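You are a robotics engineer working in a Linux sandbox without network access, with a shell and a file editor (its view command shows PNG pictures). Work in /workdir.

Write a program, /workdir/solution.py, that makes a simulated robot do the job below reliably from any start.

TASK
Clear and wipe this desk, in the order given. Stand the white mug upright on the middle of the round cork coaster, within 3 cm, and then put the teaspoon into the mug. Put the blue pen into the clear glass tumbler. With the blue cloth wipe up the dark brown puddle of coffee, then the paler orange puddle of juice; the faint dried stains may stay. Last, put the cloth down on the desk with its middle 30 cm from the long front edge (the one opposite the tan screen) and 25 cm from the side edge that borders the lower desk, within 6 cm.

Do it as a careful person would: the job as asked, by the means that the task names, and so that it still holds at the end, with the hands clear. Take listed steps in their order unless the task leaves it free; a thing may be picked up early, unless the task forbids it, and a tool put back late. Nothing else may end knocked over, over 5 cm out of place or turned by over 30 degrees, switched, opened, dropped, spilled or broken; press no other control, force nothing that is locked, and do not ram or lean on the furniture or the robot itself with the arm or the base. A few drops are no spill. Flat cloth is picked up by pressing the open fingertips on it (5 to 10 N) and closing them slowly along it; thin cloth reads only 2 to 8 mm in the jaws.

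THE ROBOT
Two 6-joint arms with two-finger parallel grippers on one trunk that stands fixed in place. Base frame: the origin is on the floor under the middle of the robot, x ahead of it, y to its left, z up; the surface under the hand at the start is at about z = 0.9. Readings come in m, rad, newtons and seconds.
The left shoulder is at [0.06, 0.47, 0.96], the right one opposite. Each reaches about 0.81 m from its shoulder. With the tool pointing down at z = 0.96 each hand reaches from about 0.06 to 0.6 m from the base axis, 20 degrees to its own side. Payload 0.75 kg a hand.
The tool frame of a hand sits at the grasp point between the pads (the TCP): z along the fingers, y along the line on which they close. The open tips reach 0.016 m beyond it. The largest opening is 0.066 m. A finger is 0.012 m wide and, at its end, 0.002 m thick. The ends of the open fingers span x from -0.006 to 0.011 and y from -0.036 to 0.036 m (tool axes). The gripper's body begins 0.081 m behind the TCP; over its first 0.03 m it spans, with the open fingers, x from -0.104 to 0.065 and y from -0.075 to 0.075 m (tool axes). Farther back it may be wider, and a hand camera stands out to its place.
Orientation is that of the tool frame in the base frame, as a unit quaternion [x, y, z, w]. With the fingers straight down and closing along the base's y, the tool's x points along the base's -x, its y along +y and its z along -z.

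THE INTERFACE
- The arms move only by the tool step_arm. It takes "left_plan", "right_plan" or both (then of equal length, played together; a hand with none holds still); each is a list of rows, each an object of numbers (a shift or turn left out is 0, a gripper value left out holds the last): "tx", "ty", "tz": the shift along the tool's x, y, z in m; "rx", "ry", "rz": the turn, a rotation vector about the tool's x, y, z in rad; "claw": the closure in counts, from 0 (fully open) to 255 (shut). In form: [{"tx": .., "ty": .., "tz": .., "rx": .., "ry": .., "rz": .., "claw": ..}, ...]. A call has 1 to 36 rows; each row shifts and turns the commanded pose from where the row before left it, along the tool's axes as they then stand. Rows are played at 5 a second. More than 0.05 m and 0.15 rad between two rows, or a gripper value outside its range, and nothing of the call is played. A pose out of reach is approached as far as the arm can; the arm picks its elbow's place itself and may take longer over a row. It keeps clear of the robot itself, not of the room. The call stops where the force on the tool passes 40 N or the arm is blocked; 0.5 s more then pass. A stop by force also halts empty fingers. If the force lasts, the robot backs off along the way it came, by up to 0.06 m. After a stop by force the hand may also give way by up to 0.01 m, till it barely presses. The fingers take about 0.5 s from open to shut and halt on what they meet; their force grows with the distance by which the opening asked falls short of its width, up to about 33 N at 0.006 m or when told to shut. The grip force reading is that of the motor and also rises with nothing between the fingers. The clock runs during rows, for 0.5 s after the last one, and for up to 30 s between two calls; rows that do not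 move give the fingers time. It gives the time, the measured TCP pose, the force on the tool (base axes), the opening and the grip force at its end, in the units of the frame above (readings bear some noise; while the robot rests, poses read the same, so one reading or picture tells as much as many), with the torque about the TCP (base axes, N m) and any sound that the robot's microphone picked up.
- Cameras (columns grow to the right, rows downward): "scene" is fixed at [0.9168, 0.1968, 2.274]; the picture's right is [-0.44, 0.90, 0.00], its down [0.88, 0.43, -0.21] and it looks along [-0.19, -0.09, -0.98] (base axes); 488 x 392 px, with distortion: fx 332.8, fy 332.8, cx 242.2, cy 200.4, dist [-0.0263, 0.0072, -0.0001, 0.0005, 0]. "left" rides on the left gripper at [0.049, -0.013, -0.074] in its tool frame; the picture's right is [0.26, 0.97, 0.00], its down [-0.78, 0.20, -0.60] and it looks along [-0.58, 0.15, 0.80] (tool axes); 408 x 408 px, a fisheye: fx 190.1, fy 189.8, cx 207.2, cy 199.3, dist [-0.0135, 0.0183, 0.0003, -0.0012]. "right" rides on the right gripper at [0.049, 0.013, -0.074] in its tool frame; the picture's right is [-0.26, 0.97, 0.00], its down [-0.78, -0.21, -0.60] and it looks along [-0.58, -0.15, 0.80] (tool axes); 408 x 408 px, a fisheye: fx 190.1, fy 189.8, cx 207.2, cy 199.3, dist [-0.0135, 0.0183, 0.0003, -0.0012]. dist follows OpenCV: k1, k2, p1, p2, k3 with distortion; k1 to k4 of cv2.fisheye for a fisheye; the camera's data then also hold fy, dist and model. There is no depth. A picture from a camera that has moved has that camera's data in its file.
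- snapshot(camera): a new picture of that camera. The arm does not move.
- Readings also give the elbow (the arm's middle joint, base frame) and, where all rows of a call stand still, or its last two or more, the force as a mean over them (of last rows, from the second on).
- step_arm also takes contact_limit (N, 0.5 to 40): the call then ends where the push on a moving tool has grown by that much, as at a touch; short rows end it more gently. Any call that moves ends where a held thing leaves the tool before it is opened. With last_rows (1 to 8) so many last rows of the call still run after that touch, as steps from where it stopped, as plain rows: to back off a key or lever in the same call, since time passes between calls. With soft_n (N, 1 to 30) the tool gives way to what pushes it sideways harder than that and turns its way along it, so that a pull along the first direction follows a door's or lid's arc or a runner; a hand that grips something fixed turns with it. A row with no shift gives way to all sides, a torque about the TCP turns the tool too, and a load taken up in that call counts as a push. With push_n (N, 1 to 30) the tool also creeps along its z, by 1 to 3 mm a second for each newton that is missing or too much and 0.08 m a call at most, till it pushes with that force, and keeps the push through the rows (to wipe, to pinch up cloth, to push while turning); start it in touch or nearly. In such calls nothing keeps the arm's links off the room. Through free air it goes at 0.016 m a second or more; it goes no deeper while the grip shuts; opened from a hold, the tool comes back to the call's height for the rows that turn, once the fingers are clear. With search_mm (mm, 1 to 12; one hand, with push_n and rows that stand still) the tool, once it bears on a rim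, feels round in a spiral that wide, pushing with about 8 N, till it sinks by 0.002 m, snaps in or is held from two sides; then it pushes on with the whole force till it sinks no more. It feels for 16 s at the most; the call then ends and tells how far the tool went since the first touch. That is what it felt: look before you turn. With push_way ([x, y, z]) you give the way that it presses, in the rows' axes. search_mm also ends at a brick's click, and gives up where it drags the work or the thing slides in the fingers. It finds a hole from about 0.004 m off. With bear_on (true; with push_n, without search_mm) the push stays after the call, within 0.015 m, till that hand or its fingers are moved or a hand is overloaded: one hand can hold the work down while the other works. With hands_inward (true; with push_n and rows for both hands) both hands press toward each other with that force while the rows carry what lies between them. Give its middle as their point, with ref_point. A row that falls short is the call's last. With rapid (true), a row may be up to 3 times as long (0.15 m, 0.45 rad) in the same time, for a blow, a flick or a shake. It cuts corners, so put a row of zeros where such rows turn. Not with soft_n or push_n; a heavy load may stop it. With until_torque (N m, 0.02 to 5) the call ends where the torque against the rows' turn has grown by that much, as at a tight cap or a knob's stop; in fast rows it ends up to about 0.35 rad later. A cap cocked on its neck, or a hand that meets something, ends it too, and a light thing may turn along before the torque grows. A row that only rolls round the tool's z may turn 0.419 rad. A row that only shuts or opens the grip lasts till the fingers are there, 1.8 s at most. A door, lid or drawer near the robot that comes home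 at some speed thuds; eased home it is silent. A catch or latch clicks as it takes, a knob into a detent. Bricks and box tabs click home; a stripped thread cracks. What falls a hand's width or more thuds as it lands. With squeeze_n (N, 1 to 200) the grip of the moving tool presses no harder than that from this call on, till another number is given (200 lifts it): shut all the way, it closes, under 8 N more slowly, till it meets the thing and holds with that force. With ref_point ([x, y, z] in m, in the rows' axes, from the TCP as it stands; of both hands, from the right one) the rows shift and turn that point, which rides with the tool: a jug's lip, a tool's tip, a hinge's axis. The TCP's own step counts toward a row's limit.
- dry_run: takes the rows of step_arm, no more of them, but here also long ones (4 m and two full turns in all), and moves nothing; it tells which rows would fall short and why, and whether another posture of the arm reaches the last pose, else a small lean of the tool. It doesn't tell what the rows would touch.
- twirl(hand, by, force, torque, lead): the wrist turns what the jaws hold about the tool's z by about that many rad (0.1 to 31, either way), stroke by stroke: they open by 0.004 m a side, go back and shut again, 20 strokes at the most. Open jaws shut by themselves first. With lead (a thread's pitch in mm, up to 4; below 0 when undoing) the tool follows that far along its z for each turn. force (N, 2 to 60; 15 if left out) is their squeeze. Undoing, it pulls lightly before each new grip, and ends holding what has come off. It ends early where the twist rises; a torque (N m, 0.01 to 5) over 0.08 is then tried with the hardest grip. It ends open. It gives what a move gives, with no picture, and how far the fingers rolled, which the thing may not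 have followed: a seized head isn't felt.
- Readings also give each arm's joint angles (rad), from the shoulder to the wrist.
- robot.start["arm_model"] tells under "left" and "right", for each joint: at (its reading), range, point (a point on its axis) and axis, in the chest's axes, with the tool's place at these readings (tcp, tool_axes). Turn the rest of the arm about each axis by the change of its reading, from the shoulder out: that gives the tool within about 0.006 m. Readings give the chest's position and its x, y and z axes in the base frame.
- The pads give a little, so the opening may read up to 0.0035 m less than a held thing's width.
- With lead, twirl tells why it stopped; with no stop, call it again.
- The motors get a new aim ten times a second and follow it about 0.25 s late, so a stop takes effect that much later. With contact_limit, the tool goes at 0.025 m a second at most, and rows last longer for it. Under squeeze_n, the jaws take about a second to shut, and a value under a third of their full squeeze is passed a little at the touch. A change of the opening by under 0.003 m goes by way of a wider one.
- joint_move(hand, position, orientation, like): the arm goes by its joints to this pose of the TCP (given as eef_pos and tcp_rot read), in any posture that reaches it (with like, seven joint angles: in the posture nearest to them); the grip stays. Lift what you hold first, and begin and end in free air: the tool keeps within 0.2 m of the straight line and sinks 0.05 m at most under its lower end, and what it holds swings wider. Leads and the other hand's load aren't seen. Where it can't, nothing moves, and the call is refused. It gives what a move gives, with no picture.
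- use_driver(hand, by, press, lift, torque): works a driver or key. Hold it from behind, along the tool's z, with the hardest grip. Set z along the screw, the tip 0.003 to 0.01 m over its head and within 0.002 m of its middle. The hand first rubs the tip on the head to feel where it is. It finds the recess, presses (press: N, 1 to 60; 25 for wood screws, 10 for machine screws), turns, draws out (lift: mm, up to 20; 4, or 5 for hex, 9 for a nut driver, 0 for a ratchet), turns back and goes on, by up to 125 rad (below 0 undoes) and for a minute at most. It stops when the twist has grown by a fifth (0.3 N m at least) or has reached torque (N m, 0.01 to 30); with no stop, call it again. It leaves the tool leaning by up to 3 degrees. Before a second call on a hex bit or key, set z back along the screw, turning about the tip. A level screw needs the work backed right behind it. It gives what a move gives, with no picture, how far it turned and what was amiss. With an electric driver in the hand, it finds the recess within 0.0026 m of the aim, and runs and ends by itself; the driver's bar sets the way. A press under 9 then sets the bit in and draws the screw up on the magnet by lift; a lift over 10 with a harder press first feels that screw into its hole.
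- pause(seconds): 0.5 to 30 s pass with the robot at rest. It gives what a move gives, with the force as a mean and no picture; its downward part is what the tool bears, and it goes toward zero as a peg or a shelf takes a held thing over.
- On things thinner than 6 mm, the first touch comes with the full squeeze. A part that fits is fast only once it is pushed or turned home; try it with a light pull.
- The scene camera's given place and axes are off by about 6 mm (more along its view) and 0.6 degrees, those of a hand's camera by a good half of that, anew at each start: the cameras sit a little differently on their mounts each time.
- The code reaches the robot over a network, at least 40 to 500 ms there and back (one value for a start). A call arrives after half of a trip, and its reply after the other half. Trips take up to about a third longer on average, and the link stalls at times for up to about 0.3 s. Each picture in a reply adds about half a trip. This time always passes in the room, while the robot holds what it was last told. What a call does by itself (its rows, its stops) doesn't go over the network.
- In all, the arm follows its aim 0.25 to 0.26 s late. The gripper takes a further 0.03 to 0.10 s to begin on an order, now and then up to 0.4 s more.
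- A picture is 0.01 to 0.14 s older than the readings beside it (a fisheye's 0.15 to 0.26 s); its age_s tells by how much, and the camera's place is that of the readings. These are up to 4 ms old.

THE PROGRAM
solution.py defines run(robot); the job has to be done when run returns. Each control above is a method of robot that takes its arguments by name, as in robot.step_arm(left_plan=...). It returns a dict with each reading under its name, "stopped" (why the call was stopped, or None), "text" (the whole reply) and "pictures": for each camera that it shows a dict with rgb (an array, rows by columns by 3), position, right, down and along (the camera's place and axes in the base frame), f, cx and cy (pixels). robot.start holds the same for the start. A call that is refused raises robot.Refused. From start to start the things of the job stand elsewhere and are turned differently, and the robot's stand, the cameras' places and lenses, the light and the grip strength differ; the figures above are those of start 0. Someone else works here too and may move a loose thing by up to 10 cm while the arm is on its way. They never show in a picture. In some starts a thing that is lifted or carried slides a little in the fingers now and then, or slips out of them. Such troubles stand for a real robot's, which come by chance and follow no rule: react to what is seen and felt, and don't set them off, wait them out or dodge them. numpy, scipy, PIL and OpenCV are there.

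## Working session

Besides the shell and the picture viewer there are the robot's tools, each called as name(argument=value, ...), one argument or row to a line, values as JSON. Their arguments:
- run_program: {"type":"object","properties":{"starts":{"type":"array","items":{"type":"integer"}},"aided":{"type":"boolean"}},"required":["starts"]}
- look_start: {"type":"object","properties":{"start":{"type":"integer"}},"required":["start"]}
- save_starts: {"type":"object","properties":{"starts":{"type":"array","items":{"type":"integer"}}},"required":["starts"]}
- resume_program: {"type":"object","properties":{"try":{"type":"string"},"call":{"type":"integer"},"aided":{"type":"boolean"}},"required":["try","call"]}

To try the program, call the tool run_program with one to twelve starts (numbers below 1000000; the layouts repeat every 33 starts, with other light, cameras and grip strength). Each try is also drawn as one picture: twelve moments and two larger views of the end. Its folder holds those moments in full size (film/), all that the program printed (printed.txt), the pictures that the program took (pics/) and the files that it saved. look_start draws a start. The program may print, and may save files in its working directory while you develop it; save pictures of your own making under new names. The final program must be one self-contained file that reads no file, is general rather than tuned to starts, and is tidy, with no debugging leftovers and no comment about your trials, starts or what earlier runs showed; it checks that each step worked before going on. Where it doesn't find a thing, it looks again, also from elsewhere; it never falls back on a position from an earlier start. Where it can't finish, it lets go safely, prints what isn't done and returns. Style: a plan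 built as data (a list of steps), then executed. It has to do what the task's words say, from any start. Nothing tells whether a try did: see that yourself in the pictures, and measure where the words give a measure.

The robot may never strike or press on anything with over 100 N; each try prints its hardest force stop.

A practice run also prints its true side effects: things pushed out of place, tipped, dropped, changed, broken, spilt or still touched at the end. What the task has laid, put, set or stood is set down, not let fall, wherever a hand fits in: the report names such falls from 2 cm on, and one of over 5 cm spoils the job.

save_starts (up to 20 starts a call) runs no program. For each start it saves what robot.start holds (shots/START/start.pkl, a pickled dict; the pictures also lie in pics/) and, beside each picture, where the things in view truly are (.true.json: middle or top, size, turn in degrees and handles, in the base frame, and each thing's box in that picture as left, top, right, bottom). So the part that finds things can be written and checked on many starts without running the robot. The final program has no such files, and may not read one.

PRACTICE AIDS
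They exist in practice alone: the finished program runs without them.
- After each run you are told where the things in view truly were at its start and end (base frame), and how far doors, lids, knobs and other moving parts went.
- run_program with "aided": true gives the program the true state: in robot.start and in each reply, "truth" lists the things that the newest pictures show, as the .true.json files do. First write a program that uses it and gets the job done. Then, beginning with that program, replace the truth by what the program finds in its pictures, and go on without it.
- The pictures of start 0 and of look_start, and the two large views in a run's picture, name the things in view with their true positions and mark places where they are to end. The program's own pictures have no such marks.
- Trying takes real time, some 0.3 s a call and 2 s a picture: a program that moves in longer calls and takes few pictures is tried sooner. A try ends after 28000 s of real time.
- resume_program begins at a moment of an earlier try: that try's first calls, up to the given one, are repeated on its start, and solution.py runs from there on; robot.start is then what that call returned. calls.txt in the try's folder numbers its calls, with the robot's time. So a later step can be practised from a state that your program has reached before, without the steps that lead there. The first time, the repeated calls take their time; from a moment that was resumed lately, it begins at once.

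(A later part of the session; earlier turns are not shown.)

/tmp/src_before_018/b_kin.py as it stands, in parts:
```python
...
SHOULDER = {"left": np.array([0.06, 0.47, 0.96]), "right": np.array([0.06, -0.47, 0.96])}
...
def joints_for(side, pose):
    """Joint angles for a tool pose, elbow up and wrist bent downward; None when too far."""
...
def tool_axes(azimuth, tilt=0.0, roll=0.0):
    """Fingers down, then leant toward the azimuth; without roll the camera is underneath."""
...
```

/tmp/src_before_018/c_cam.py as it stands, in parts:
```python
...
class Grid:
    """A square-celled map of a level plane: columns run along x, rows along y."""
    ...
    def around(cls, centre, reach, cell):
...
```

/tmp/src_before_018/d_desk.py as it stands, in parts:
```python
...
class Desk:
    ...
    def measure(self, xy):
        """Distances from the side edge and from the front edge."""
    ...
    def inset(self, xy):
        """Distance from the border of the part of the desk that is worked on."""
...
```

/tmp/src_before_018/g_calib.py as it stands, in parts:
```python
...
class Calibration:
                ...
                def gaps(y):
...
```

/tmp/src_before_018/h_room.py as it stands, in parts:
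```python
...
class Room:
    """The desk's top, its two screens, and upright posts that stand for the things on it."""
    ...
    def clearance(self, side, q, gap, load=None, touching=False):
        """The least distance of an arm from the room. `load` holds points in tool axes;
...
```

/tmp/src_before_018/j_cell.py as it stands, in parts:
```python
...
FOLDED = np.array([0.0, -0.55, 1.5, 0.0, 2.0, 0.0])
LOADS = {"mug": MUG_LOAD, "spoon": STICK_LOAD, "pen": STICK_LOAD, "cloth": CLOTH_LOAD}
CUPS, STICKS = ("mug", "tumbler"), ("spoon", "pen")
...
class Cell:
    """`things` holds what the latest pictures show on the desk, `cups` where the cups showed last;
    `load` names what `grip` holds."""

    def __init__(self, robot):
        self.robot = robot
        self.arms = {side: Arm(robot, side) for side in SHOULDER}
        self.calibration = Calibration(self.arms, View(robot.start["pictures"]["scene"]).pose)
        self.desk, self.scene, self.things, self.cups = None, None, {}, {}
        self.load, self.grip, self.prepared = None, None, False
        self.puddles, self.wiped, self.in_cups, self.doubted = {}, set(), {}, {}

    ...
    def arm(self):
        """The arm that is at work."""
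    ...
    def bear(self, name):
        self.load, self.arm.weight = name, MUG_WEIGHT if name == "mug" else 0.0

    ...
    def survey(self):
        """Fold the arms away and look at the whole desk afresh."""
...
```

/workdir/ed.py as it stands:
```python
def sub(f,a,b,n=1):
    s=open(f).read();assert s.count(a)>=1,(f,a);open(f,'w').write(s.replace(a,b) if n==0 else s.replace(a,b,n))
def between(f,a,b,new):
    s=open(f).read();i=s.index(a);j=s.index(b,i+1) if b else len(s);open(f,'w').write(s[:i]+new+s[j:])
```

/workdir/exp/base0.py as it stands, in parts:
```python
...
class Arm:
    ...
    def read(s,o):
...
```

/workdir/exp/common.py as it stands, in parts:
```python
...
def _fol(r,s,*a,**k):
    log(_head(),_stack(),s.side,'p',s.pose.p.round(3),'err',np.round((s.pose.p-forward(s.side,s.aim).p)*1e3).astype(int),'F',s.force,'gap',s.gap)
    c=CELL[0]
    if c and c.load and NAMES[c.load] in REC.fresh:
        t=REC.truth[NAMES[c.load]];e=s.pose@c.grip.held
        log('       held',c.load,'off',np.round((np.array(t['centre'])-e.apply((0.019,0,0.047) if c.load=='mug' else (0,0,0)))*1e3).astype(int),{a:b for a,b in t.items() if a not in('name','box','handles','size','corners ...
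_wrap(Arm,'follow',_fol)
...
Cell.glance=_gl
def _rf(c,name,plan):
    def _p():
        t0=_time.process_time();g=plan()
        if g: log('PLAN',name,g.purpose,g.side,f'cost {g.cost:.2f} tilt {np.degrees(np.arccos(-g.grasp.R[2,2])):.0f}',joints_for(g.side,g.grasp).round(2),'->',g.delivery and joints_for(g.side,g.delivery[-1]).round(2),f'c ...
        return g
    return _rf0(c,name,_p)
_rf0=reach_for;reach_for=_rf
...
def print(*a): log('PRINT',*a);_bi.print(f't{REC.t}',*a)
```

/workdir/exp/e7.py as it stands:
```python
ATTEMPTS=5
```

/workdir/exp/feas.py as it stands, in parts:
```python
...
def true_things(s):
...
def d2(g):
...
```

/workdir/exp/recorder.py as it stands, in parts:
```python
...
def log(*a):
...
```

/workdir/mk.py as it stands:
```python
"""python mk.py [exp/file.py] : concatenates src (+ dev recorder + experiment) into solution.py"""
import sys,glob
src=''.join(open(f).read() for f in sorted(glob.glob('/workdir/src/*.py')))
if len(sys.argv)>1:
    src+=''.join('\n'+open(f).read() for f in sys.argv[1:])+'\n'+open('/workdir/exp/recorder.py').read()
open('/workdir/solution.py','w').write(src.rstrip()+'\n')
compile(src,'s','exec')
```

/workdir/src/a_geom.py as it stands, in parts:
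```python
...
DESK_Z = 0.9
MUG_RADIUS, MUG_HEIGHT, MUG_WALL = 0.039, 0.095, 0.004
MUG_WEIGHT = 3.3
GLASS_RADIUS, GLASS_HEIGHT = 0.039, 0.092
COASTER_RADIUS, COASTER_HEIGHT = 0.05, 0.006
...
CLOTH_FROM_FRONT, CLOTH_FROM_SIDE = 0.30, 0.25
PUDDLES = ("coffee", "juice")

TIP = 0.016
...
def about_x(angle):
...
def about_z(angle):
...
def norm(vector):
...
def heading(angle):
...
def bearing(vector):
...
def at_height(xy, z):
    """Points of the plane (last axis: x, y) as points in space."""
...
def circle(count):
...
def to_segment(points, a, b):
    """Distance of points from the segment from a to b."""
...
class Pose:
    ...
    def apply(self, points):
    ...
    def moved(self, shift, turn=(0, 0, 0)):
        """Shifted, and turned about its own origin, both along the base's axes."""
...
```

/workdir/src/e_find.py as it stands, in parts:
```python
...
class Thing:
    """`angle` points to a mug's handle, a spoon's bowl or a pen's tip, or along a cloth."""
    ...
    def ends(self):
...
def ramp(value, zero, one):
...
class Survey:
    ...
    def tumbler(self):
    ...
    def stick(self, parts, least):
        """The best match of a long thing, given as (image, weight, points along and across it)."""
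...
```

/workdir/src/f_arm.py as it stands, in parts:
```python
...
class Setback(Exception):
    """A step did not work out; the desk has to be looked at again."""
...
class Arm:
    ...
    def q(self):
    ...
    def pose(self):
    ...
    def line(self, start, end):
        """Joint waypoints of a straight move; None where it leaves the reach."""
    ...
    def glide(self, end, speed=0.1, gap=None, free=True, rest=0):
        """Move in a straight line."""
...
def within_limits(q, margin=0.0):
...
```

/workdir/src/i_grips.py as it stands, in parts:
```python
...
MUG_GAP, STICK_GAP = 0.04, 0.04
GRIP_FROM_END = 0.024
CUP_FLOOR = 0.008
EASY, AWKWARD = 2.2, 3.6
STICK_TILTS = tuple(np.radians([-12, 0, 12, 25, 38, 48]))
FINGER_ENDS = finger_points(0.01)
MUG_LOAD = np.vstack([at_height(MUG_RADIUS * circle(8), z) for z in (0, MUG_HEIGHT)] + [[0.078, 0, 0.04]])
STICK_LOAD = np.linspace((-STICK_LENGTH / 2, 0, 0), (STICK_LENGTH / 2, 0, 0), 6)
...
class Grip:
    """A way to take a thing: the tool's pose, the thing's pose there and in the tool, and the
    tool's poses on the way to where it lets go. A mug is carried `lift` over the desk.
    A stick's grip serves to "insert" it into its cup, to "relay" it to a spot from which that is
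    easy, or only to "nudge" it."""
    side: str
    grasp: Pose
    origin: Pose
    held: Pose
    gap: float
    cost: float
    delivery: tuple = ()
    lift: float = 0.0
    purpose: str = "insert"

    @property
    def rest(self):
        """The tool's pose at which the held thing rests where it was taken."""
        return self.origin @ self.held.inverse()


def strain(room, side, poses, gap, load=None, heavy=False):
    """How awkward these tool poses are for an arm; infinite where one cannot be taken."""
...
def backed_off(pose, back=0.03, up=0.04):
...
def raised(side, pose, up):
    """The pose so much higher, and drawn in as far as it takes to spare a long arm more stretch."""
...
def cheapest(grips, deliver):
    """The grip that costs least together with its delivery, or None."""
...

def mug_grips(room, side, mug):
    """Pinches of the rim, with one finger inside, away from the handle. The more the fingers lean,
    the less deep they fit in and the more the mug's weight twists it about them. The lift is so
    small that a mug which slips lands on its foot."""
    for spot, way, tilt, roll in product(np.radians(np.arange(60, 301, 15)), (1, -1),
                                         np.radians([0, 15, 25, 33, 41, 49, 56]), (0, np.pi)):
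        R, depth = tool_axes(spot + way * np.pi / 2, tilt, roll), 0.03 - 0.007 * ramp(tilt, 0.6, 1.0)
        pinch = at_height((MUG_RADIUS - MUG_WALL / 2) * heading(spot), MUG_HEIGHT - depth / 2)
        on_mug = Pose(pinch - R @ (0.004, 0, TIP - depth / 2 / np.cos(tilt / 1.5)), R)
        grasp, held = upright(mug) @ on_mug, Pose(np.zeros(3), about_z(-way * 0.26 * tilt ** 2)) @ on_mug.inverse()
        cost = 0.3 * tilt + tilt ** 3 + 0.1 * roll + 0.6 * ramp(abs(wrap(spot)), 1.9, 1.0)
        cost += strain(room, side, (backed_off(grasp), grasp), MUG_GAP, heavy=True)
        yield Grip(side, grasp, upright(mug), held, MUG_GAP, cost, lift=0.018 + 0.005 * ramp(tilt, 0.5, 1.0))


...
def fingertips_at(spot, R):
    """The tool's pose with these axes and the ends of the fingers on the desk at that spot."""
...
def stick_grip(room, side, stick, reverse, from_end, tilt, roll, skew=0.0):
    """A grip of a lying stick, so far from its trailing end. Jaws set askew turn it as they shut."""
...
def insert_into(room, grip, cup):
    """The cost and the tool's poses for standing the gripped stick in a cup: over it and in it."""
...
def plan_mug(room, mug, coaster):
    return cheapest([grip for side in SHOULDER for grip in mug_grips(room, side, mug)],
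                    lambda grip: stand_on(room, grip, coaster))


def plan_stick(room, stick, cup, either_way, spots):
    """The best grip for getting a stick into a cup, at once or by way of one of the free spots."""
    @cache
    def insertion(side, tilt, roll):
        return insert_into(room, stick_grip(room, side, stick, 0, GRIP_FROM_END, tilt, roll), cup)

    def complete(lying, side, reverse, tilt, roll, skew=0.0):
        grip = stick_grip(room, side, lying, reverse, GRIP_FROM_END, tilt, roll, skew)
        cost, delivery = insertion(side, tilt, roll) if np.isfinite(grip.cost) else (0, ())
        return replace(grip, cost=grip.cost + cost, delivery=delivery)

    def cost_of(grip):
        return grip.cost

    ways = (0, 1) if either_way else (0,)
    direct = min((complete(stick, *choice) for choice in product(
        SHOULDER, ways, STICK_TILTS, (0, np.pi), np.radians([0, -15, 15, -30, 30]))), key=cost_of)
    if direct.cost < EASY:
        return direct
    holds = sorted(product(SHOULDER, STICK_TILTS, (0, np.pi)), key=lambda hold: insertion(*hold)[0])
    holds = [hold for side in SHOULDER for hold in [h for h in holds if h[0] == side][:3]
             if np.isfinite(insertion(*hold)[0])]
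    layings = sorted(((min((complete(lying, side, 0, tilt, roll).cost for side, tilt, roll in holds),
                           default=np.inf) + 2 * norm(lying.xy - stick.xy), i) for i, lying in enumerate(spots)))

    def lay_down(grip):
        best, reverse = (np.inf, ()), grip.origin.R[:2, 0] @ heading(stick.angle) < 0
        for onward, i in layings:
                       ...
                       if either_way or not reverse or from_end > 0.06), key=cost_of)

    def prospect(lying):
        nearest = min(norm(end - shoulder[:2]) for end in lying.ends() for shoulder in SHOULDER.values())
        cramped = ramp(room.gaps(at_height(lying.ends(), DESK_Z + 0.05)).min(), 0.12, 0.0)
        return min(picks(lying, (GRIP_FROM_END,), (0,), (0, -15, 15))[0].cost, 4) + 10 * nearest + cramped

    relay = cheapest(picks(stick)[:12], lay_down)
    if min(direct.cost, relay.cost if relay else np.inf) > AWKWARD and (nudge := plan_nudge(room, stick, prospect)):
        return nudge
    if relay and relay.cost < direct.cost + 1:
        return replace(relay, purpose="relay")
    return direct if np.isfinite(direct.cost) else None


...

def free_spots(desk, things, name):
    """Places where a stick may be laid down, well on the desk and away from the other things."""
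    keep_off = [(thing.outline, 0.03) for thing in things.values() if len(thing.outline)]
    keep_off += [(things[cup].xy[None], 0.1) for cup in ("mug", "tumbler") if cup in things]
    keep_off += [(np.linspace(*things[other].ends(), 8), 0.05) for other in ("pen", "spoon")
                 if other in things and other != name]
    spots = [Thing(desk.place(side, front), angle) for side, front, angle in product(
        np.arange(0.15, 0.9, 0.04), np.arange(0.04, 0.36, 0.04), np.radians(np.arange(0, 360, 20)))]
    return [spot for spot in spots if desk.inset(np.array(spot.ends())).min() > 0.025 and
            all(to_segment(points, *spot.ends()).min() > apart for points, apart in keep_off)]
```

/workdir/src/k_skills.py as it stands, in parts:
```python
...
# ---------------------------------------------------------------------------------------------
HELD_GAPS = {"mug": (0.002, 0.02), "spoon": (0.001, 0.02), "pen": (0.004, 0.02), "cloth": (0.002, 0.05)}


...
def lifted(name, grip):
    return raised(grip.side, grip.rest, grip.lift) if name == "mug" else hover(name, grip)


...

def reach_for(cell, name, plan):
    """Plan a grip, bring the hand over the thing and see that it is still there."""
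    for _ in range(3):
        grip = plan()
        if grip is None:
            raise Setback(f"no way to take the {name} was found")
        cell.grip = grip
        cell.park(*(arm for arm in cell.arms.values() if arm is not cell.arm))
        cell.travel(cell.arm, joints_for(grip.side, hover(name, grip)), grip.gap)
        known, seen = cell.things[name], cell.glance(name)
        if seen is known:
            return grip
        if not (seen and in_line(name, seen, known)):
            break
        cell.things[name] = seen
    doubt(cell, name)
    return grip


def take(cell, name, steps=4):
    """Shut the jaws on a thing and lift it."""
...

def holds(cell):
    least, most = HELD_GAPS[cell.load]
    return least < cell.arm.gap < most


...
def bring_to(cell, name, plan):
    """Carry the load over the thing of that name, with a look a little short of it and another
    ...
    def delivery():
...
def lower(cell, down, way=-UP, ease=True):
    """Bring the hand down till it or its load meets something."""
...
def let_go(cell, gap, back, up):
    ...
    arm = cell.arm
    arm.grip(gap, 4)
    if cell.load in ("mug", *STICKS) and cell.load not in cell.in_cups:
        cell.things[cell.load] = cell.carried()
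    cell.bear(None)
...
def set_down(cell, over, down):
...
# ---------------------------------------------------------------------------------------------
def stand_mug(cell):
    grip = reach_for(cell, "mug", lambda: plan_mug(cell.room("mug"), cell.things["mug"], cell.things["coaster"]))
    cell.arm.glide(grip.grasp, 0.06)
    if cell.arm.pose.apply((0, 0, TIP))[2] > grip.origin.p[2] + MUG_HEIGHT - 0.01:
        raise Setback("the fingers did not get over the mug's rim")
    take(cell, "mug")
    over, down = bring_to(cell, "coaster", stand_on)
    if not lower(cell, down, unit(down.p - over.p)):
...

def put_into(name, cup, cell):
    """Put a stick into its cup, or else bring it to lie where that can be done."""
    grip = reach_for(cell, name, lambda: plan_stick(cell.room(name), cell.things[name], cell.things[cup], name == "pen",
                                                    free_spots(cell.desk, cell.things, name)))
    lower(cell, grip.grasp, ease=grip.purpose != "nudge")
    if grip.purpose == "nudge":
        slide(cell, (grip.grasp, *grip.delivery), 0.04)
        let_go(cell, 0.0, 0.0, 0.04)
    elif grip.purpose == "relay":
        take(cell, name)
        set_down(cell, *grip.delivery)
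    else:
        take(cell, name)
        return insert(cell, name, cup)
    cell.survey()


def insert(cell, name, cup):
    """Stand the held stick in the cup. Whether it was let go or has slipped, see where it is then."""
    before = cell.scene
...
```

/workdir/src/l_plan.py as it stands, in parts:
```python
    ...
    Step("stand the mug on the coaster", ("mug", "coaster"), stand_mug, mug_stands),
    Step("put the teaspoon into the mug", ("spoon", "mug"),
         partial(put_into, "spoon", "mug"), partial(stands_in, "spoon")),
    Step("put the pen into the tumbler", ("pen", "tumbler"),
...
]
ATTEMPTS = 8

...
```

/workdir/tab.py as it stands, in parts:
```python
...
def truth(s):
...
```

View /workdir/runs/018_start34/film.png

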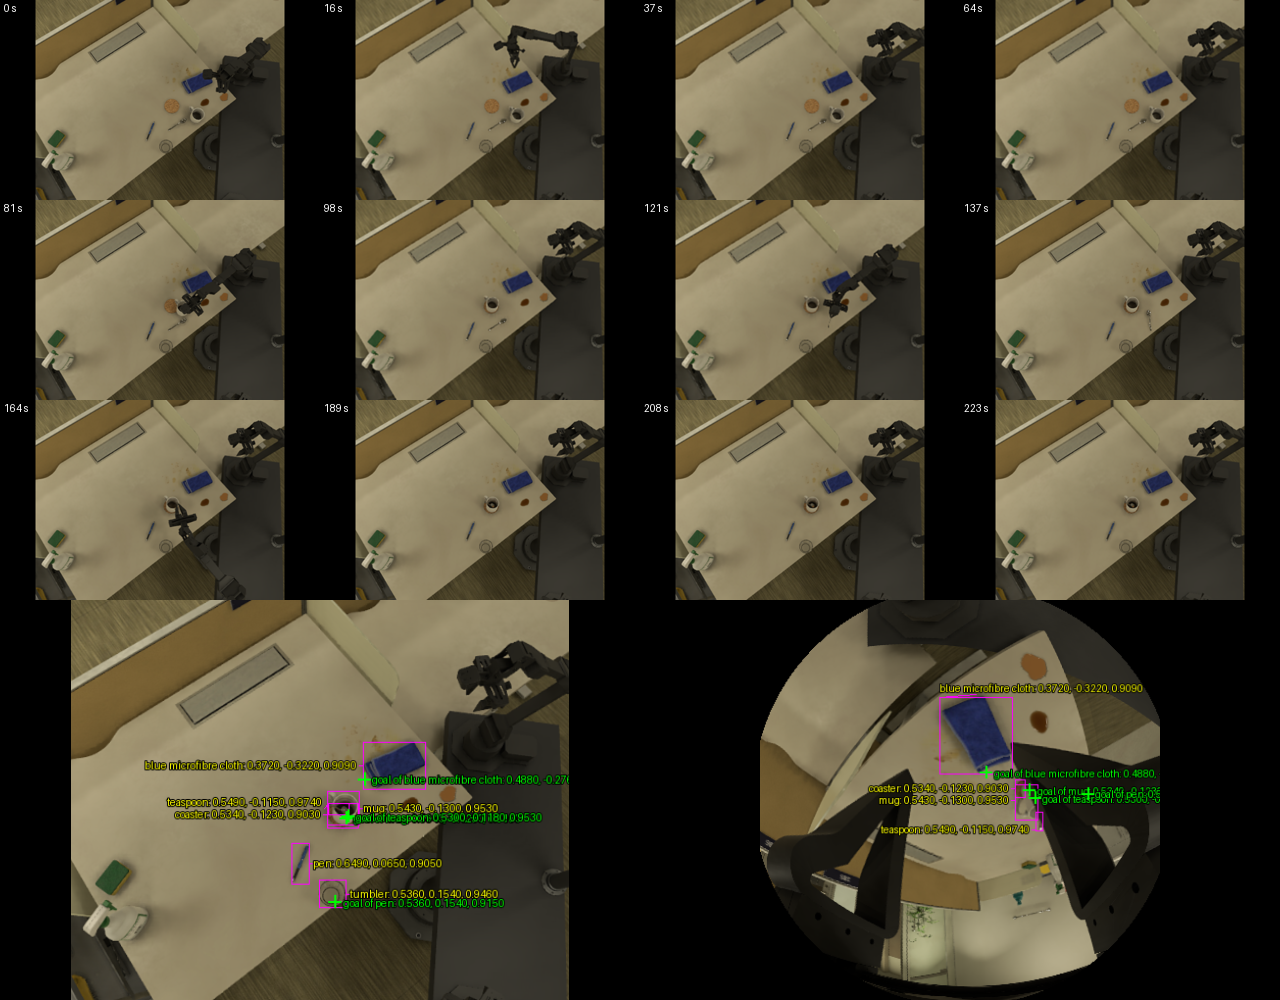

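```bash
cd /workdir && cat > exp/feas2.py <<'E'
exec(open('/workdir/exp/feas.py').read().split("if __name__")[0])
rng=np.random.default_rng(0)
for s in map(int,sys.argv[1:]):
    D,F=true_things(s)
    for stage in ('after','before'):
        G=dict(F)
        if stage=='after':
            G['mug']=Thing(F['coaster'].xy,F['mug'].angle,filled=True);G.pop('spoon')
        room=Room(D,G,('pen',));st=G['pen'];res=[]
        for _ in range(25000):
            side=rng.choice(['left','right']);at,skew,tilt,lean=rng.uniform((-0.06,-0.8,-1.15,-0.5),(0.06,0.8,1.15,0.5));roll=rng.choice([0,np.pi])
            R=about_z(st.angle+skew)@about_x(lean)@tool_axes(0,tilt,roll)
            P=fingertips_at(st.xy+at*heading(st.angle),R);q=joints_for(side,P)
            if q is None or not within_limits(q,0.05): continue
            res.append((room.clearance(side,q,0.04,None,True),side=='left',at,np.degrees(skew),np.degrees(tilt),np.degrees(lean),roll,q[2]))
        res=np.array(res);np.set_printoptions(precision=3,suppress=True)
        print(s,stage,len(res),'free',(res[:,0]>0.008).sum())
        ok=res[res[:,0]>0.008]
        if len(ok): print(ok[np.argsort((ok[:,3]/35)**2+(ok[:,5]/15)**2+(ok[:,4]/100)**2)][:6])
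E
python exp/feas2.py 1 31
```

```text
1 after 752 free 0
1 before 726 free 3
[[  0.012   0.     -0.049 -25.916  49.303  -8.982   0.      0.395]
 [  0.01    0.     -0.045 -45.58   49.688  13.168   0.      0.386]
 [  0.01    1.     -0.033  37.265 -33.677 -26.451   3.142   0.498]]
31 after 1556 free 3
[[  0.009   1.      0.058  -1.667 -49.429  13.875   3.142   0.452]
 [  0.008   0.      0.059  28.624 -49.698  19.56    3.142   0.434]
 [  0.01    1.      0.056   6.492 -46.22   26.394   3.142   0.65 ]]
31 before 1509 free 3
[[  0.008   1.      0.057   2.249 -46.394  26.314   3.142   0.787]
 [  0.008   1.      0.056  10.077 -47.955  26.64    3.142   0.445]
 [  0.01    1.      0.058   6.471 -46.515  27.954   3.142   0.702]]
```

```bash
cd /workdir && cat > exp/feas3.py <<'E'
exec(open('/workdir/exp/feas.py').read().split("if __name__")[0])
rng=np.random.default_rng(0);ims=[]
for s in map(int,sys.argv[1:]):
    D,F=true_things(s)
    G=dict(F)
    G['mug']=Thing(F['coaster'].xy,F['mug'].angle,filled=True);G.pop('spoon')
    room=Room(D,G,('pen',));st=G['pen']
    im=np.full((600,600,3),255,np.uint8);px=lambda xy:tuple(int(v) for v in (300-(xy[1]-st.xy[1])*1200,300-(xy[0]-st.xy[0])*1200))
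    for k in('mug','tumbler'): cv2.circle(im,px(G[k].xy),47,(0,0,0),1)
    cv2.line(im,*map(px,st.ends()),(0,0,255),4)
    for xy in Grid.around(st.xy,0.13,0.015).xy.reshape(-1,2):
        for side,col,o in (('left',(255,0,0),-4),('right',(0,160,0),4)):
            n=0
            for _ in range(120):
                swing,tilt,roll=rng.uniform((-1.1,0.2,-np.pi),(1.1,1.2,np.pi))
                P=fingertips_at(xy,tool_axes(bearing(xy-SHOULDER[side][:2])+swing,tilt,roll));q=joints_for(side,P)
                if q is not None and within_limits(q,0.05) and room.clearance(side,q,0.0,None,True)>0.008: n+=1
            if n: cv2.circle(im,(px(xy)[0]+o,px(xy)[1]),int(min(np.sqrt(n),5)),col,-1)
    ims.append(im)
from PIL import Image
Image.fromarray(np.hstack(ims)).save('/tmp/hm.png')
E
time python exp/feas3.py 1 31
```

```text
real	0m13.526s
user	0m13.669s
sys	0m0.044s
```

View /tmp/hm.png

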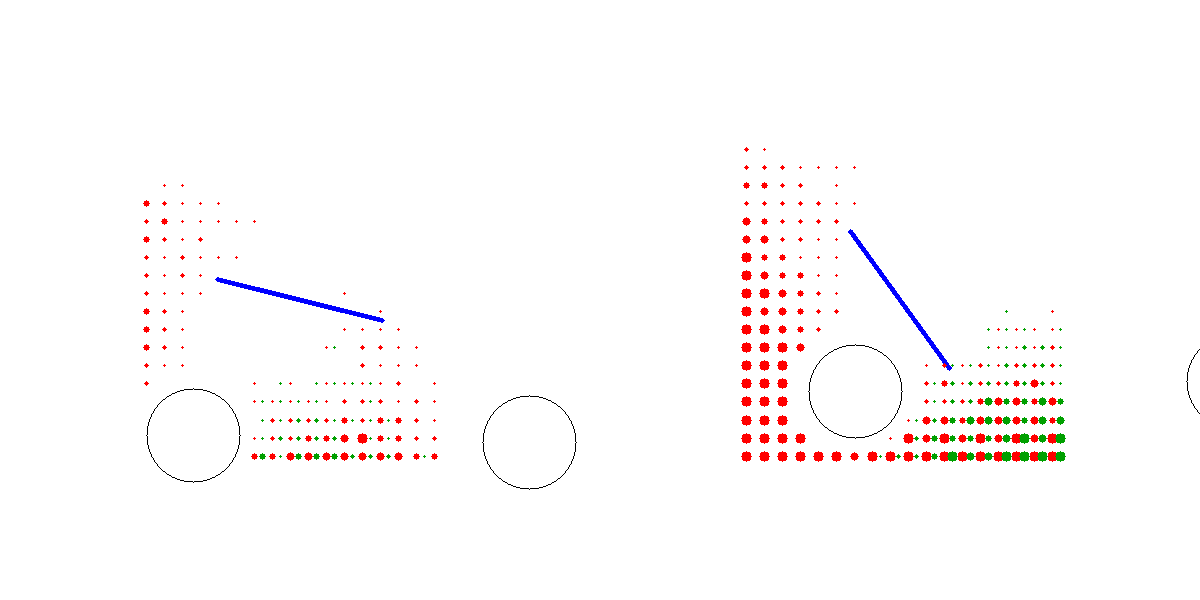

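```bash
cd /workdir && cat > exp/feas4.py <<'E'
exec(open('/workdir/exp/feas.py').read().split("if __name__")[0])
for s in map(int,sys.argv[1:]):
    D,F=true_things(s)
    for a in range(0,360,45):
        G=dict(F)
        G['mug']=Thing(F['coaster'].xy,F['mug'].angle,filled=True);G.pop('spoon')
        G['tumbler']=Thing(F['tumbler'].xy+0.035*heading(np.radians(a)))
        t=time.time();g=plan_stick(Room(D,G,('pen',)),G['pen'],G['tumbler'],True,free_spots(D,G,'pen'))
        print(s,a,g and (g.purpose,d2(g)),f'{time.time()-t:.0f}s',flush=True)
E
(python exp/feas4.py 1 > /tmp/a.txt &  python exp/feas4.py 31 > /tmp/b.txt; wait); cat /tmp/a.txt /tmp/b.txt
```

```text
1 0 None 4s
1 45 ('nudge', 'l c9.9 t49') 3s
1 90 ('nudge', 'l c9.9 t49') 4s
1 135 ('nudge', 'l c10.1 t49') 4s
1 180 ('nudge', 'l c12.8 t44') 4s
1 225 ('nudge', 'l c8.7 t48') 4s
1 270 None 4s
1 315 None 4s
31 0 None 4s
31 45 ('nudge', 'l c8.3 t32') 4s
31 90 ('relay', 'l c5.0 t48') 4s
31 135 None 5s
31 180 ('nudge', 'l c8.2 t45') 5s
31 225 ('nudge', 'l c8.0 t45') 5s
31 270 None 5s
31 315 None 5s
```

```bash
cd /workdir && python - <<'E'
from tab import truth
print(truth(1)['tumbler'])
E
cat > exp/feas5.py <<'E'
exec(open('/workdir/exp/feas.py').read().split("if __name__")[0])
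def mc(room,g):
    return min(room.clearance(g.side,joints_for(g.side,p),g.gap,None,True) for p in (g.grasp,backed_off(g.grasp)))
for s in map(int,sys.argv[1:]):
    D,G=true_things(s);o=f'{s:2d}'
    G['mug']=Thing(G['coaster'].xy,G['mug'].angle)
    for k,cup in (('spoon','mug'),('pen','tumbler')):
        for wo in ((k,),(k,'tumbler')):
            room=Room(D,G,wo)
            g=plan_stick(room,G[k],G[cup],k=='pen',free_spots(D,G,k))
            o+=f' | {k} '+(f'{g.purpose} {d2(g)} cl{mc(room,g)*1e3:.0f}' if g else 'NONE')
            if g and g.cost<2.2: break
        G[cup].filled=True;G.pop(k)
    print(o,flush=True)
E
(python exp/feas5.py $(seq 0 16) > /tmp/a.txt &  python exp/feas5.py $(seq 17 32) > /tmp/b.txt; wait); cat /tmp/a.txt /tmp/b.txt
```

```text
{'name': 'tumbler', 'centre': [0.536, 0.154, 0.946], 'size': [0.08, 0.078, 0.092], 'yaw': -136.0, 'tilt': 0, 'foot_top_z': [0.9, 0.992], 'box': [250, 255, 275, 282]}
 0 | spoon insert l c1.7 t12 cl62 | pen insert l c1.1 t38 cl20
 1 | spoon relay r c2.3 t25 cl21 | spoon relay r c2.3 t25 cl21 | pen nudge l c13.0 t53 cl9 | pen insert l c3.4 t48 cl17
 2 | spoon relay l c1.6 t25 cl50 | pen insert l c0.8 t25 cl36
 3 | spoon relay r c2.6 t25 cl20 | spoon relay r c2.6 t25 cl20 | pen insert l c1.4 t38 cl34
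 4 | spoon relay l c1.5 t38 cl32 | pen insert l c0.7 t12 cl71
 5 | spoon relay l c1.8 t38 cl34 | pen insert l c0.8 t25 cl37
 6 | spoon insert l c1.1 t12 cl71 | pen insert l c1.2 t12 cl71
 7 | spoon insert r c1.9 t38 cl34 | pen nudge l c7.9 t32 cl14 | pen insert l c2.5 t38 cl34
 8 | spoon relay l c2.2 t38 cl34 | spoon relay l c2.2 t38 cl34 | pen insert l c0.7 t38 cl34
 9 | spoon insert l c0.7 t12 cl82 | pen insert l c0.6 t12 cl38
10 | spoon insert l c1.2 t12 cl71 | pen insert l c0.9 t25 cl53
11 | spoon relay l c2.6 t38 cl34 | spoon relay l c2.6 t38 cl34 | pen insert l c0.8 t25 cl53
12 | spoon insert r c1.9 t38 cl34 | pen insert l c0.8 t25 cl53
13 | spoon insert l c1.4 t25 cl54 | pen insert l c0.9 t12 cl53
14 | spoon relay r c1.7 t38 cl34 | pen insert l c0.9 t25 cl28
15 | spoon insert r c0.8 t38 cl34 | pen nudge l c6.4 t41 cl22 | pen insert l c1.5 t38 cl34
16 | spoon insert r c0.7 t12 cl71 | pen insert l c0.7 t12 cl60
17 | spoon relay l c3.4 t38 cl13 | spoon relay l c3.4 t38 cl13 | pen insert l c0.7 t12 cl38
18 | spoon relay l c1.8 t25 cl26 | pen insert l c0.8 t25 cl53
19 | spoon relay l c1.6 t25 cl54 | pen insert l c1.1 t25 cl53
20 | spoon relay l c1.9 t25 cl20 | pen insert l c0.7 t25 cl43
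21 | spoon relay l c1.5 t25 cl54 | pen insert l c0.7 t25 cl52
22 | spoon insert l c1.6 t12 cl52 | pen insert l c0.9 t12 cl71
23 | spoon insert l c1.6 t12 cl71 | pen insert l c1.9 t38 cl20
24 | spoon insert r c0.7 t12 cl34 | pen insert r c1.0 t25 cl36
25 | spoon relay l c1.3 t25 cl54 | pen nudge l c8.2 t51 cl10 | pen nudge l c7.8 t50 cl15
26 | spoon relay r c1.7 t12 cl45 | pen insert l c1.0 t25 cl53
27 | spoon relay r c1.3 t25 cl50 | pen insert l c0.7 t25 cl33
28 | spoon relay l c2.3 t25 cl19 | spoon relay l c2.3 t25 cl19 | pen insert l c1.2 t38 cl34
29 | spoon relay l c2.1 t25 cl54 | pen insert l c1.3 t38 cl34
30 | spoon insert r c1.1 t12 cl30 | pen relay r c3.2 t48 cl17 | pen insert l c2.1 t38 cl34
31 | spoon insert r c0.9 t25 cl44 | pen NONE | pen insert l c1.8 t38 cl34
32 | spoon relay l c1.6 t25 cl36 | pen insert l c1.7 t38 cl28
```

```bash
cd /workdir && python - <<'E'
from ed import *
f='src/i_grips.py'
sub(f,"EASY, AWKWARD = 2.2, 3.6","EASY, AWKWARD, HOPELESS = 2.2, 3.6, 9.5")
sub(f,"MUG_LOAD = np.vstack([at_height(MUG_RADIUS * circle(8), z) for z in (0, MUG_HEIGHT)] + [[0.078, 0, 0.04]])",
"GLASS_LOAD = np.vstack([at_height(GLASS_RADIUS * circle(8), z) for z in (0, MUG_HEIGHT)])\nMUG_LOAD = np.vstack([GLASS_LOAD, [0.078, 0, 0.04]])")
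sub(f,"A mug is carried `lift`","A cup is carried `lift`")
sub(f,"def mug_grips(room, side, mug):","def rim_grips(room, side, mug):")
sub(f,"mug_grips(room, side, mug)]","rim_grips(room, side, mug)]")
between(f,"def plan_stick(","    @cache",'''def plan_shift(room, tumbler, places):
    """The best grip for standing the tumbler, unturned, at one of these (cost, place)."""
    def deliver(grip):
        options = []
        for cost, xy in places:
            down = grip.rest.moved(at_height(xy - tumbler.xy, 0))
            poses = raised(grip.side, down, grip.lift), down
            options.append((cost + strain(room, grip.side, (backed_off(down), *poses), MUG_GAP,
                                          grip.held.apply(GLASS_LOAD), heavy=True), poses))
        return min(options, key=lambda option: option[0])

    return cheapest([replace(grip, lift=0.01) for side in SHOULDER for grip in rim_grips(room, side, tumbler)], deliver)


def places_aside(desk, things, name):
    """Free places, with their costs, where the tumbler is less in the way of a stick than now."""
    shoulder = min(SHOULDER.values(), key=lambda shoulder: norm(shoulder[:2] - things[name].xy))[:2]

    def hindrance(xy):
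        return 20 * max(0.16 - min(to_segment(xy, shoulder, end) for end in things[name].ends()), 0)

    now, room, places = things["tumbler"].xy, Room(desk, things, ("tumbler",)), []
    for xy in now + np.vstack([reach * circle(24) for reach in (0.1, 0.14, 0.18)]):
        if desk.inset(xy) > 0.06 and room.gaps(at_height([xy], DESK_Z + 0.005))[0] > 0.075 and \\
                hindrance(xy) < hindrance(now) - 0.5:
            places.append((hindrance(xy) + 3 * norm(xy - now), xy))
    return places


def plan_stick(room, later, stick, cup, either_way, spots):
    """The best grip for getting a stick into a cup, at once or by way of one of the free spots.
    `later` is the room as it will be when the stick is put in."""
''')
sub(f,"return insert_into(room, stick_grip(room, side, stick, 0, GRIP_FROM_END, tilt, roll), cup)","return insert_into(later, stick_grip(later, side, stick, 0, GRIP_FROM_END, tilt, roll), cup)")
sub(f,"grip = stick_grip(room, side, lying, reverse, GRIP_FROM_END, tilt, roll, skew)","grip = stick_grip(later, side, lying, reverse, GRIP_FROM_END, tilt, roll, skew)")
sub(f,'''    if direct.cost < EASY:
        return direct
''','''    if later is not room and later.gaps(at_height(np.linspace(*stick.ends(), 8), DESK_Z + 0.005)).min() < 0.015:
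        direct.cost = np.inf
    if direct.cost < EASY:
        return direct
''')
sub(f,'''def free_spots(desk, things, name):
    """Places where a stick may be laid down, well on the desk and away from the other things."""''','''def free_spots(desk, things, name, vacated):
    """Places where a stick may be laid down: well on the desk, and away from the other things and
    from the tumbler's way back to the place that it has vacated."""''')
sub(f,'''    keep_off += [(np.linspace(*things[other]''','''    keep_off += [(np.linspace(vacated.xy, things["tumbler"].xy, 3), 0.1)] if vacated else []
    keep_off += [(np.linspace(*things[other]''')

f='src/j_cell.py'
sub(f,'LOADS = {"mug": MUG_LOAD, ','LOADS = {"mug": MUG_LOAD, "tumbler": GLASS_LOAD, ')
sub(f,'''`load` names what `grip` holds."""''','''`load` names what `grip` holds; `vacated` is the tumbler at its own place while it stands aside."""''')
sub(f,"self.load, self.grip, self.prepared = None, None, False","self.load, self.grip, self.vacated, self.prepared = None, None, None, False")
sub(f,'MUG_WEIGHT if name == "mug" else 0.0','WEIGHTS.get(name, 0.0)')
sub('src/a_geom.py',"MUG_WEIGHT = 3.3\n","")
sub('src/a_geom.py',"PUDDLES = (",'WEIGHTS = {"mug": 3.3, "tumbler": 2.0}\nPUDDLES = (')

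f='src/k_skills.py'
sub(f,'HELD_GAPS = {"mug": (0.002, 0.02), "spoon"','HELD_GAPS = {"mug": (0.002, 0.02), "tumbler": (0.0004, 0.02), "spoon"')
sub(f,'"pen": (0.004, 0.02), "cloth"','"pen": (0.004, 0.02),\n             "cloth"')
sub(f,'grip.lift) if name == "mug" else','grip.lift) if name in CUPS else')
sub(f,'''def reach_for(cell, name, plan):
    """Plan a grip, bring the hand over the thing and see that it is still there."""
    for _ in range(3):
        grip = plan()
''','''def reach_for(cell, name, plan, planned=None):
    """Plan a grip, bring the hand over the thing and see that it is still there."""
    for _ in range(3):
        grip, planned = planned or plan(), None
''')
sub(f,'if cell.load in ("mug", *STICKS) and cell.load not in cell.in_cups:','if cell.load in (*CUPS, *STICKS) and cell.load not in cell.in_cups:')
sub(f,'''def holds(cell):''','''def take_by_rim(cell, name):
    cell.arm.glide(cell.grip.grasp, 0.06)
    if cell.arm.pose.apply((0, 0, TIP))[2] > cell.grip.origin.p[2] + MUG_HEIGHT - 0.01:
        raise Setback(f"the fingers did not get over the {name}'s rim")
    take(cell, name)


def holds(cell):''')
between(f,"def stand_mug(","    over, down = bring_to(cell, \"coaster\"",'''def stand_mug(cell):
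    reach_for(cell, "mug", lambda: plan_mug(cell.room("mug"), cell.things["mug"], cell.things["coaster"]))
    take_by_rim(cell, "mug")
''')
between(f,"def put_into(","    lower(cell, grip.grasp, ease",'''def put_into(name, cup, cell):
    """Put a stick into its cup, or else do what has to come first: stand the tumbler aside where
    it bars the way, bring the stick to lie where it is easy to take, put the tumbler back."""
    def plan():
        room, then = cell.room(name), cell.things | {"tumbler": cell.vacated or cell.things["tumbler"]}
        return plan_stick(room, Room(cell.desk, then, (name,)) if cell.vacated else room, then[name], then[cup],
                          name == "pen", free_spots(cell.desk, cell.things, name, cell.vacated))

    if cell.vacated and norm(cell.things["tumbler"].xy - cell.vacated.xy) < 0.025:
        cell.vacated = None
    grip = plan()
    if not cell.vacated and (grip is None or grip.cost > HOPELESS):
        if places := places_aside(cell.desk, cell.things, name):
            return shift_tumbler(cell, places)
    if not (cell.vacated and (grip is None or grip.purpose == "insert")):
        grip = reach_for(cell, name, plan, grip)
    if cell.vacated and (grip is None or grip.purpose == "insert"):
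        return shift_tumbler(cell, [(0.0, cell.vacated.xy)])
''')
sub(f,'''def insert(cell''','''def shift_tumbler(cell, places):
    grip = reach_for(cell, "tumbler", lambda: plan_shift(cell.room("tumbler"), cell.things["tumbler"], places))
    cell.vacated = cell.vacated or cell.things["tumbler"]
    take_by_rim(cell, "tumbler")
    set_down(cell, *grip.delivery)
    cell.survey()


def insert(cell''')
f='src/l_plan.py'
sub(f,'("spoon", "mug"),\n','("spoon", "mug", "tumbler"),\n')
sub(f,"ATTEMPTS = 8","ATTEMPTS = 12")
sub('exp/common.py',"def _rf(c,name,plan):","def _rf(c,name,plan,planned=None):\n    if planned: log('PLANNED',name,planned.purpose,planned.side,f'cost {planned.cost:.2f} tilt {np.degrees(np.arccos(-planned.grasp.R[2,2])):.0f}',joints_for(planned.side,planned.grasp).round(2),'->',planned.delivery and joints_for(planned.side,planned.delivery[-1]).round(2))")
sub('exp/common.py',"return _rf0(c,name,_p)","return _rf0(c,name,_p,planned)")
sub('exp/common.py',"e.apply((0.019,0,0.047) if c.load=='mug' else (0,0,0))","e.apply((0.019,0,0.047) if c.load=='mug' else (0,0,0.046*(c.load=='tumbler')))")
open('exp/e7.py','w').write('ATTEMPTS=8\n')
E
cat > exp/feas6.py <<'E'
exec(open('/workdir/exp/feas.py').read().split("if __name__")[0])
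for s in map(int,sys.argv[1:]):
    D,G=true_things(s);o=f'{s:2d}';G['tumbler'].angle=0
    G['mug']=Thing(G['coaster'].xy,G['mug'].angle,filled=True);G.pop('spoon');k='pen';home=G['tumbler']
    pl=places_aside(D,G,k);t=time.time();g=plan_shift(Room(D,G,('tumbler',)),home,pl)
    L=g.delivery[-1]@g.held;G['tumbler']=Thing(L.p[:2]);print(s,len(pl),d2(g),home.xy,'->',L.p[:2],D.measure(L.p[:2]),f'{time.time()-t:.0f}s')
    for _ in range(3):
        t=time.time();g=plan_stick(Room(D,G,(k,)),Room(D,G|{'tumbler':home},(k,)),G[k],home,True,free_spots(D,G,k,home))
        print('  ',g and (g.purpose,d2(g)),f'{time.time()-t:.0f}s')
        if g is None or g.purpose!='relay': break
        L=g.delivery[-1]@g.held;G[k]=Thing(L.p[:2],bearing(L.R[:,0]));print('     pen',G[k].xy,G[k].angle)
    g=plan_shift(Room(D,G,('tumbler',)),G['tumbler'],[(0,home.xy)]);print('   back',d2(g))
E
python exp/feas6.py 1 31 7 15
```

```text
1 4 l c1.8 t33 [0.536 0.154] -> [ 0.446  -0.0019] (np.float64(0.4141125359877964), np.float64(0.07656242875617622)) 0s
   ('nudge', 'l c6.3 t41') 2s
   back l c0.5 t33
31 9 l c1.7 t33 [0.563 0.147] -> [ 0.473  -0.0089] (np.float64(0.4282546716115273), np.float64(0.10060405931651882)) 0s
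   ('nudge', 'l c6.2 t34') 2s
   back l c0.5 t33
7 35 l c2.6 t56 [0.646 0.045] -> [ 0.5187 -0.0823] (np.float64(0.45889087296526004), np.float64(0.13462680425333154)) 0s
   ('nudge', 'l c6.9 t39') 2s
   back l c2.4 t56
15 25 l c1.2 t41 [0.648 0.164] -> [0.698  0.2506] (np.float64(0.7708387946534944), np.float64(0.07621798780849841)) 0s
   ('relay', 'l c2.0 t38') 1s
     pen [0.5728 0.0069] -0.6981317007977315
   ('insert', 'l c0.7 t38') 0s
   back l c0.9 t41
```

```bash
cd /workdir && python - <<'E'
from ed import *
f='src/i_grips.py'
sub(f,'''is less in the way of a stick than now."""''','''is less in the way of a stick than now.
    The room near the mug is best left for laying the stick down."""''')
sub(f,"places.append((hindrance(xy) + 3 * norm(xy - now), xy))","places.append((hindrance(xy) + 3 * norm(xy - now) + 2 * ramp(norm(xy - things[\"mug\"].xy), 0.35, 0.15), xy))")
sub(f,"(0.1, 0.14, 0.18)","(0.1, 0.14, 0.18, 0.22)")
E
python exp/feas6.py 1 31 7 15; sed -i 's/> AWKWARD and (nudge/> 9 and (nudge/' src/i_grips.py;  python exp/feas6.py 1 31 7 15;  sed -i 's/> 9 and (nudge/> AWKWARD and (nudge/' src/i_grips.py
```

```text
1 9 l c2.3 t49 [0.536 0.154] -> [0.7265 0.264 ] (np.float64(0.8004828665034237), np.float64(0.0869151905602772)) 1s
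   ('nudge', 'l c6.3 t41') 2s
   back l c1.3 t49
31 17 l c3.2 t41 [0.563 0.147] -> [ 0.453  -0.0435] (np.float64(0.38961763855996456), np.float64(0.11095682112061965)) 1s
   ('nudge', 'l c6.1 t34') 2s
   back l c0.7 t41
7 47 l c3.6 t56 [0.646 0.045] -> [ 0.4555 -0.065 ] (np.float64(0.426387191181665), np.float64(0.077686614330777)) 0s
   ('nudge', 'l c6.9 t39') 1s
   back l c2.2 t56
15 33 l c1.2 t41 [0.648 0.164] -> [0.698  0.2506] (np.float64(0.7708387946534944), np.float64(0.07621798780849841)) 0s
   ('relay', 'l c2.0 t38') 1s
     pen [0.5728 0.0069] -0.6981317007977315
   ('insert', 'l c0.7 t38') 0s
   back l c0.9 t41
1 9 l c2.3 t49 [0.536 0.154] -> [0.7265 0.264 ] (np.float64(0.8004828665034237), np.float64(0.0869151905602772)) 1s
   ('nudge', 'l c6.3 t41') 2s
   back l c1.3 t49
31 17 l c3.2 t41 [0.563 0.147] -> [ 0.453  -0.0435] (np.float64(0.38961763855996456), np.float64(0.11095682112061965)) 1s
   ('relay', 'l c3.6 t48') 1s
     pen [0.6859 0.1766] -1.047197551196597
   ('insert', 'l c1.0 t38') 0s
   back l c0.7 t41
7 47 l c3.6 t56 [0.646 0.045] -> [ 0.4555 -0.065 ] (np.float64(0.426387191181665), np.float64(0.077686614330777)) 0s
   ('relay', 'l c4.3 t48') 1s
     pen [0.6859 0.1622] -2.822560101638553e-16
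   ('insert', 'l c1.4 t38') 0s
   back l c1.8 t56
15 33 l c1.2 t41 [0.648 0.164] -> [0.698  0.2506] (np.float64(0.7708387946534944), np.float64(0.07621798780849841)) 0s
   ('relay', 'l c2.0 t38') 1s
     pen [0.5728 0.0069] -0.6981317007977315
   ('insert', 'l c0.7 t38') 0s
   back l c0.9 t41
```

```bash
cd /workdir && python mk.py exp/common.py exp/e7.py && cat > chk.py <<'E'
import ast,builtins
s=open('/workdir/solution.py').read()
t=ast.parse(s)
names={n.id for n in ast.walk(t) if isinstance(n,ast.Name) and isinstance(n.ctx,ast.Load)}
defd={n.id for n in ast.walk(t) if isinstance(n,ast.Name) and isinstance(n.ctx,ast.Store)}|{n.name for n in ast.walk(t) if isinstance(n,(ast.FunctionDef,ast.ClassDef))}|{a.arg for n in ast.walk(t) if isinstance(n,ast.arguments) for a in n.args+n.kwonlyargs+[x for x in (n.vararg,n.kwarg) if x]}|{(a.asname or a.name) for n in ast.walk(t) if isinstance(n,(ast.Import,ast.ImportFrom)) for a in n.names}|{n.name for n in ast.walk(t) if isinstance(n,ast.ExceptHandler)}
print('undefined',names-defd-set(dir(builtins)))
attrs={n.attr for n in ast.walk(t) if isinstance(n,ast.Attribute)}|{n.value for n in ast.walk(t) if isinstance(n,ast.Constant) and isinstance(n.value,str)}
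top={n.name for n in ast.walk(t) if isinstance(n,(ast.FunctionDef,ast.ClassDef))}|{x.id for n in t.body if isinstance(n,ast.Assign) for g in n.targets for x in ast.walk(g) if isinstance(x,ast.Name)}
print('unused',{n for n in top-names-attrs if not n.startswith('_')})
E
python chk.py
```

```text
undefined set()
unused {'tr'}
```

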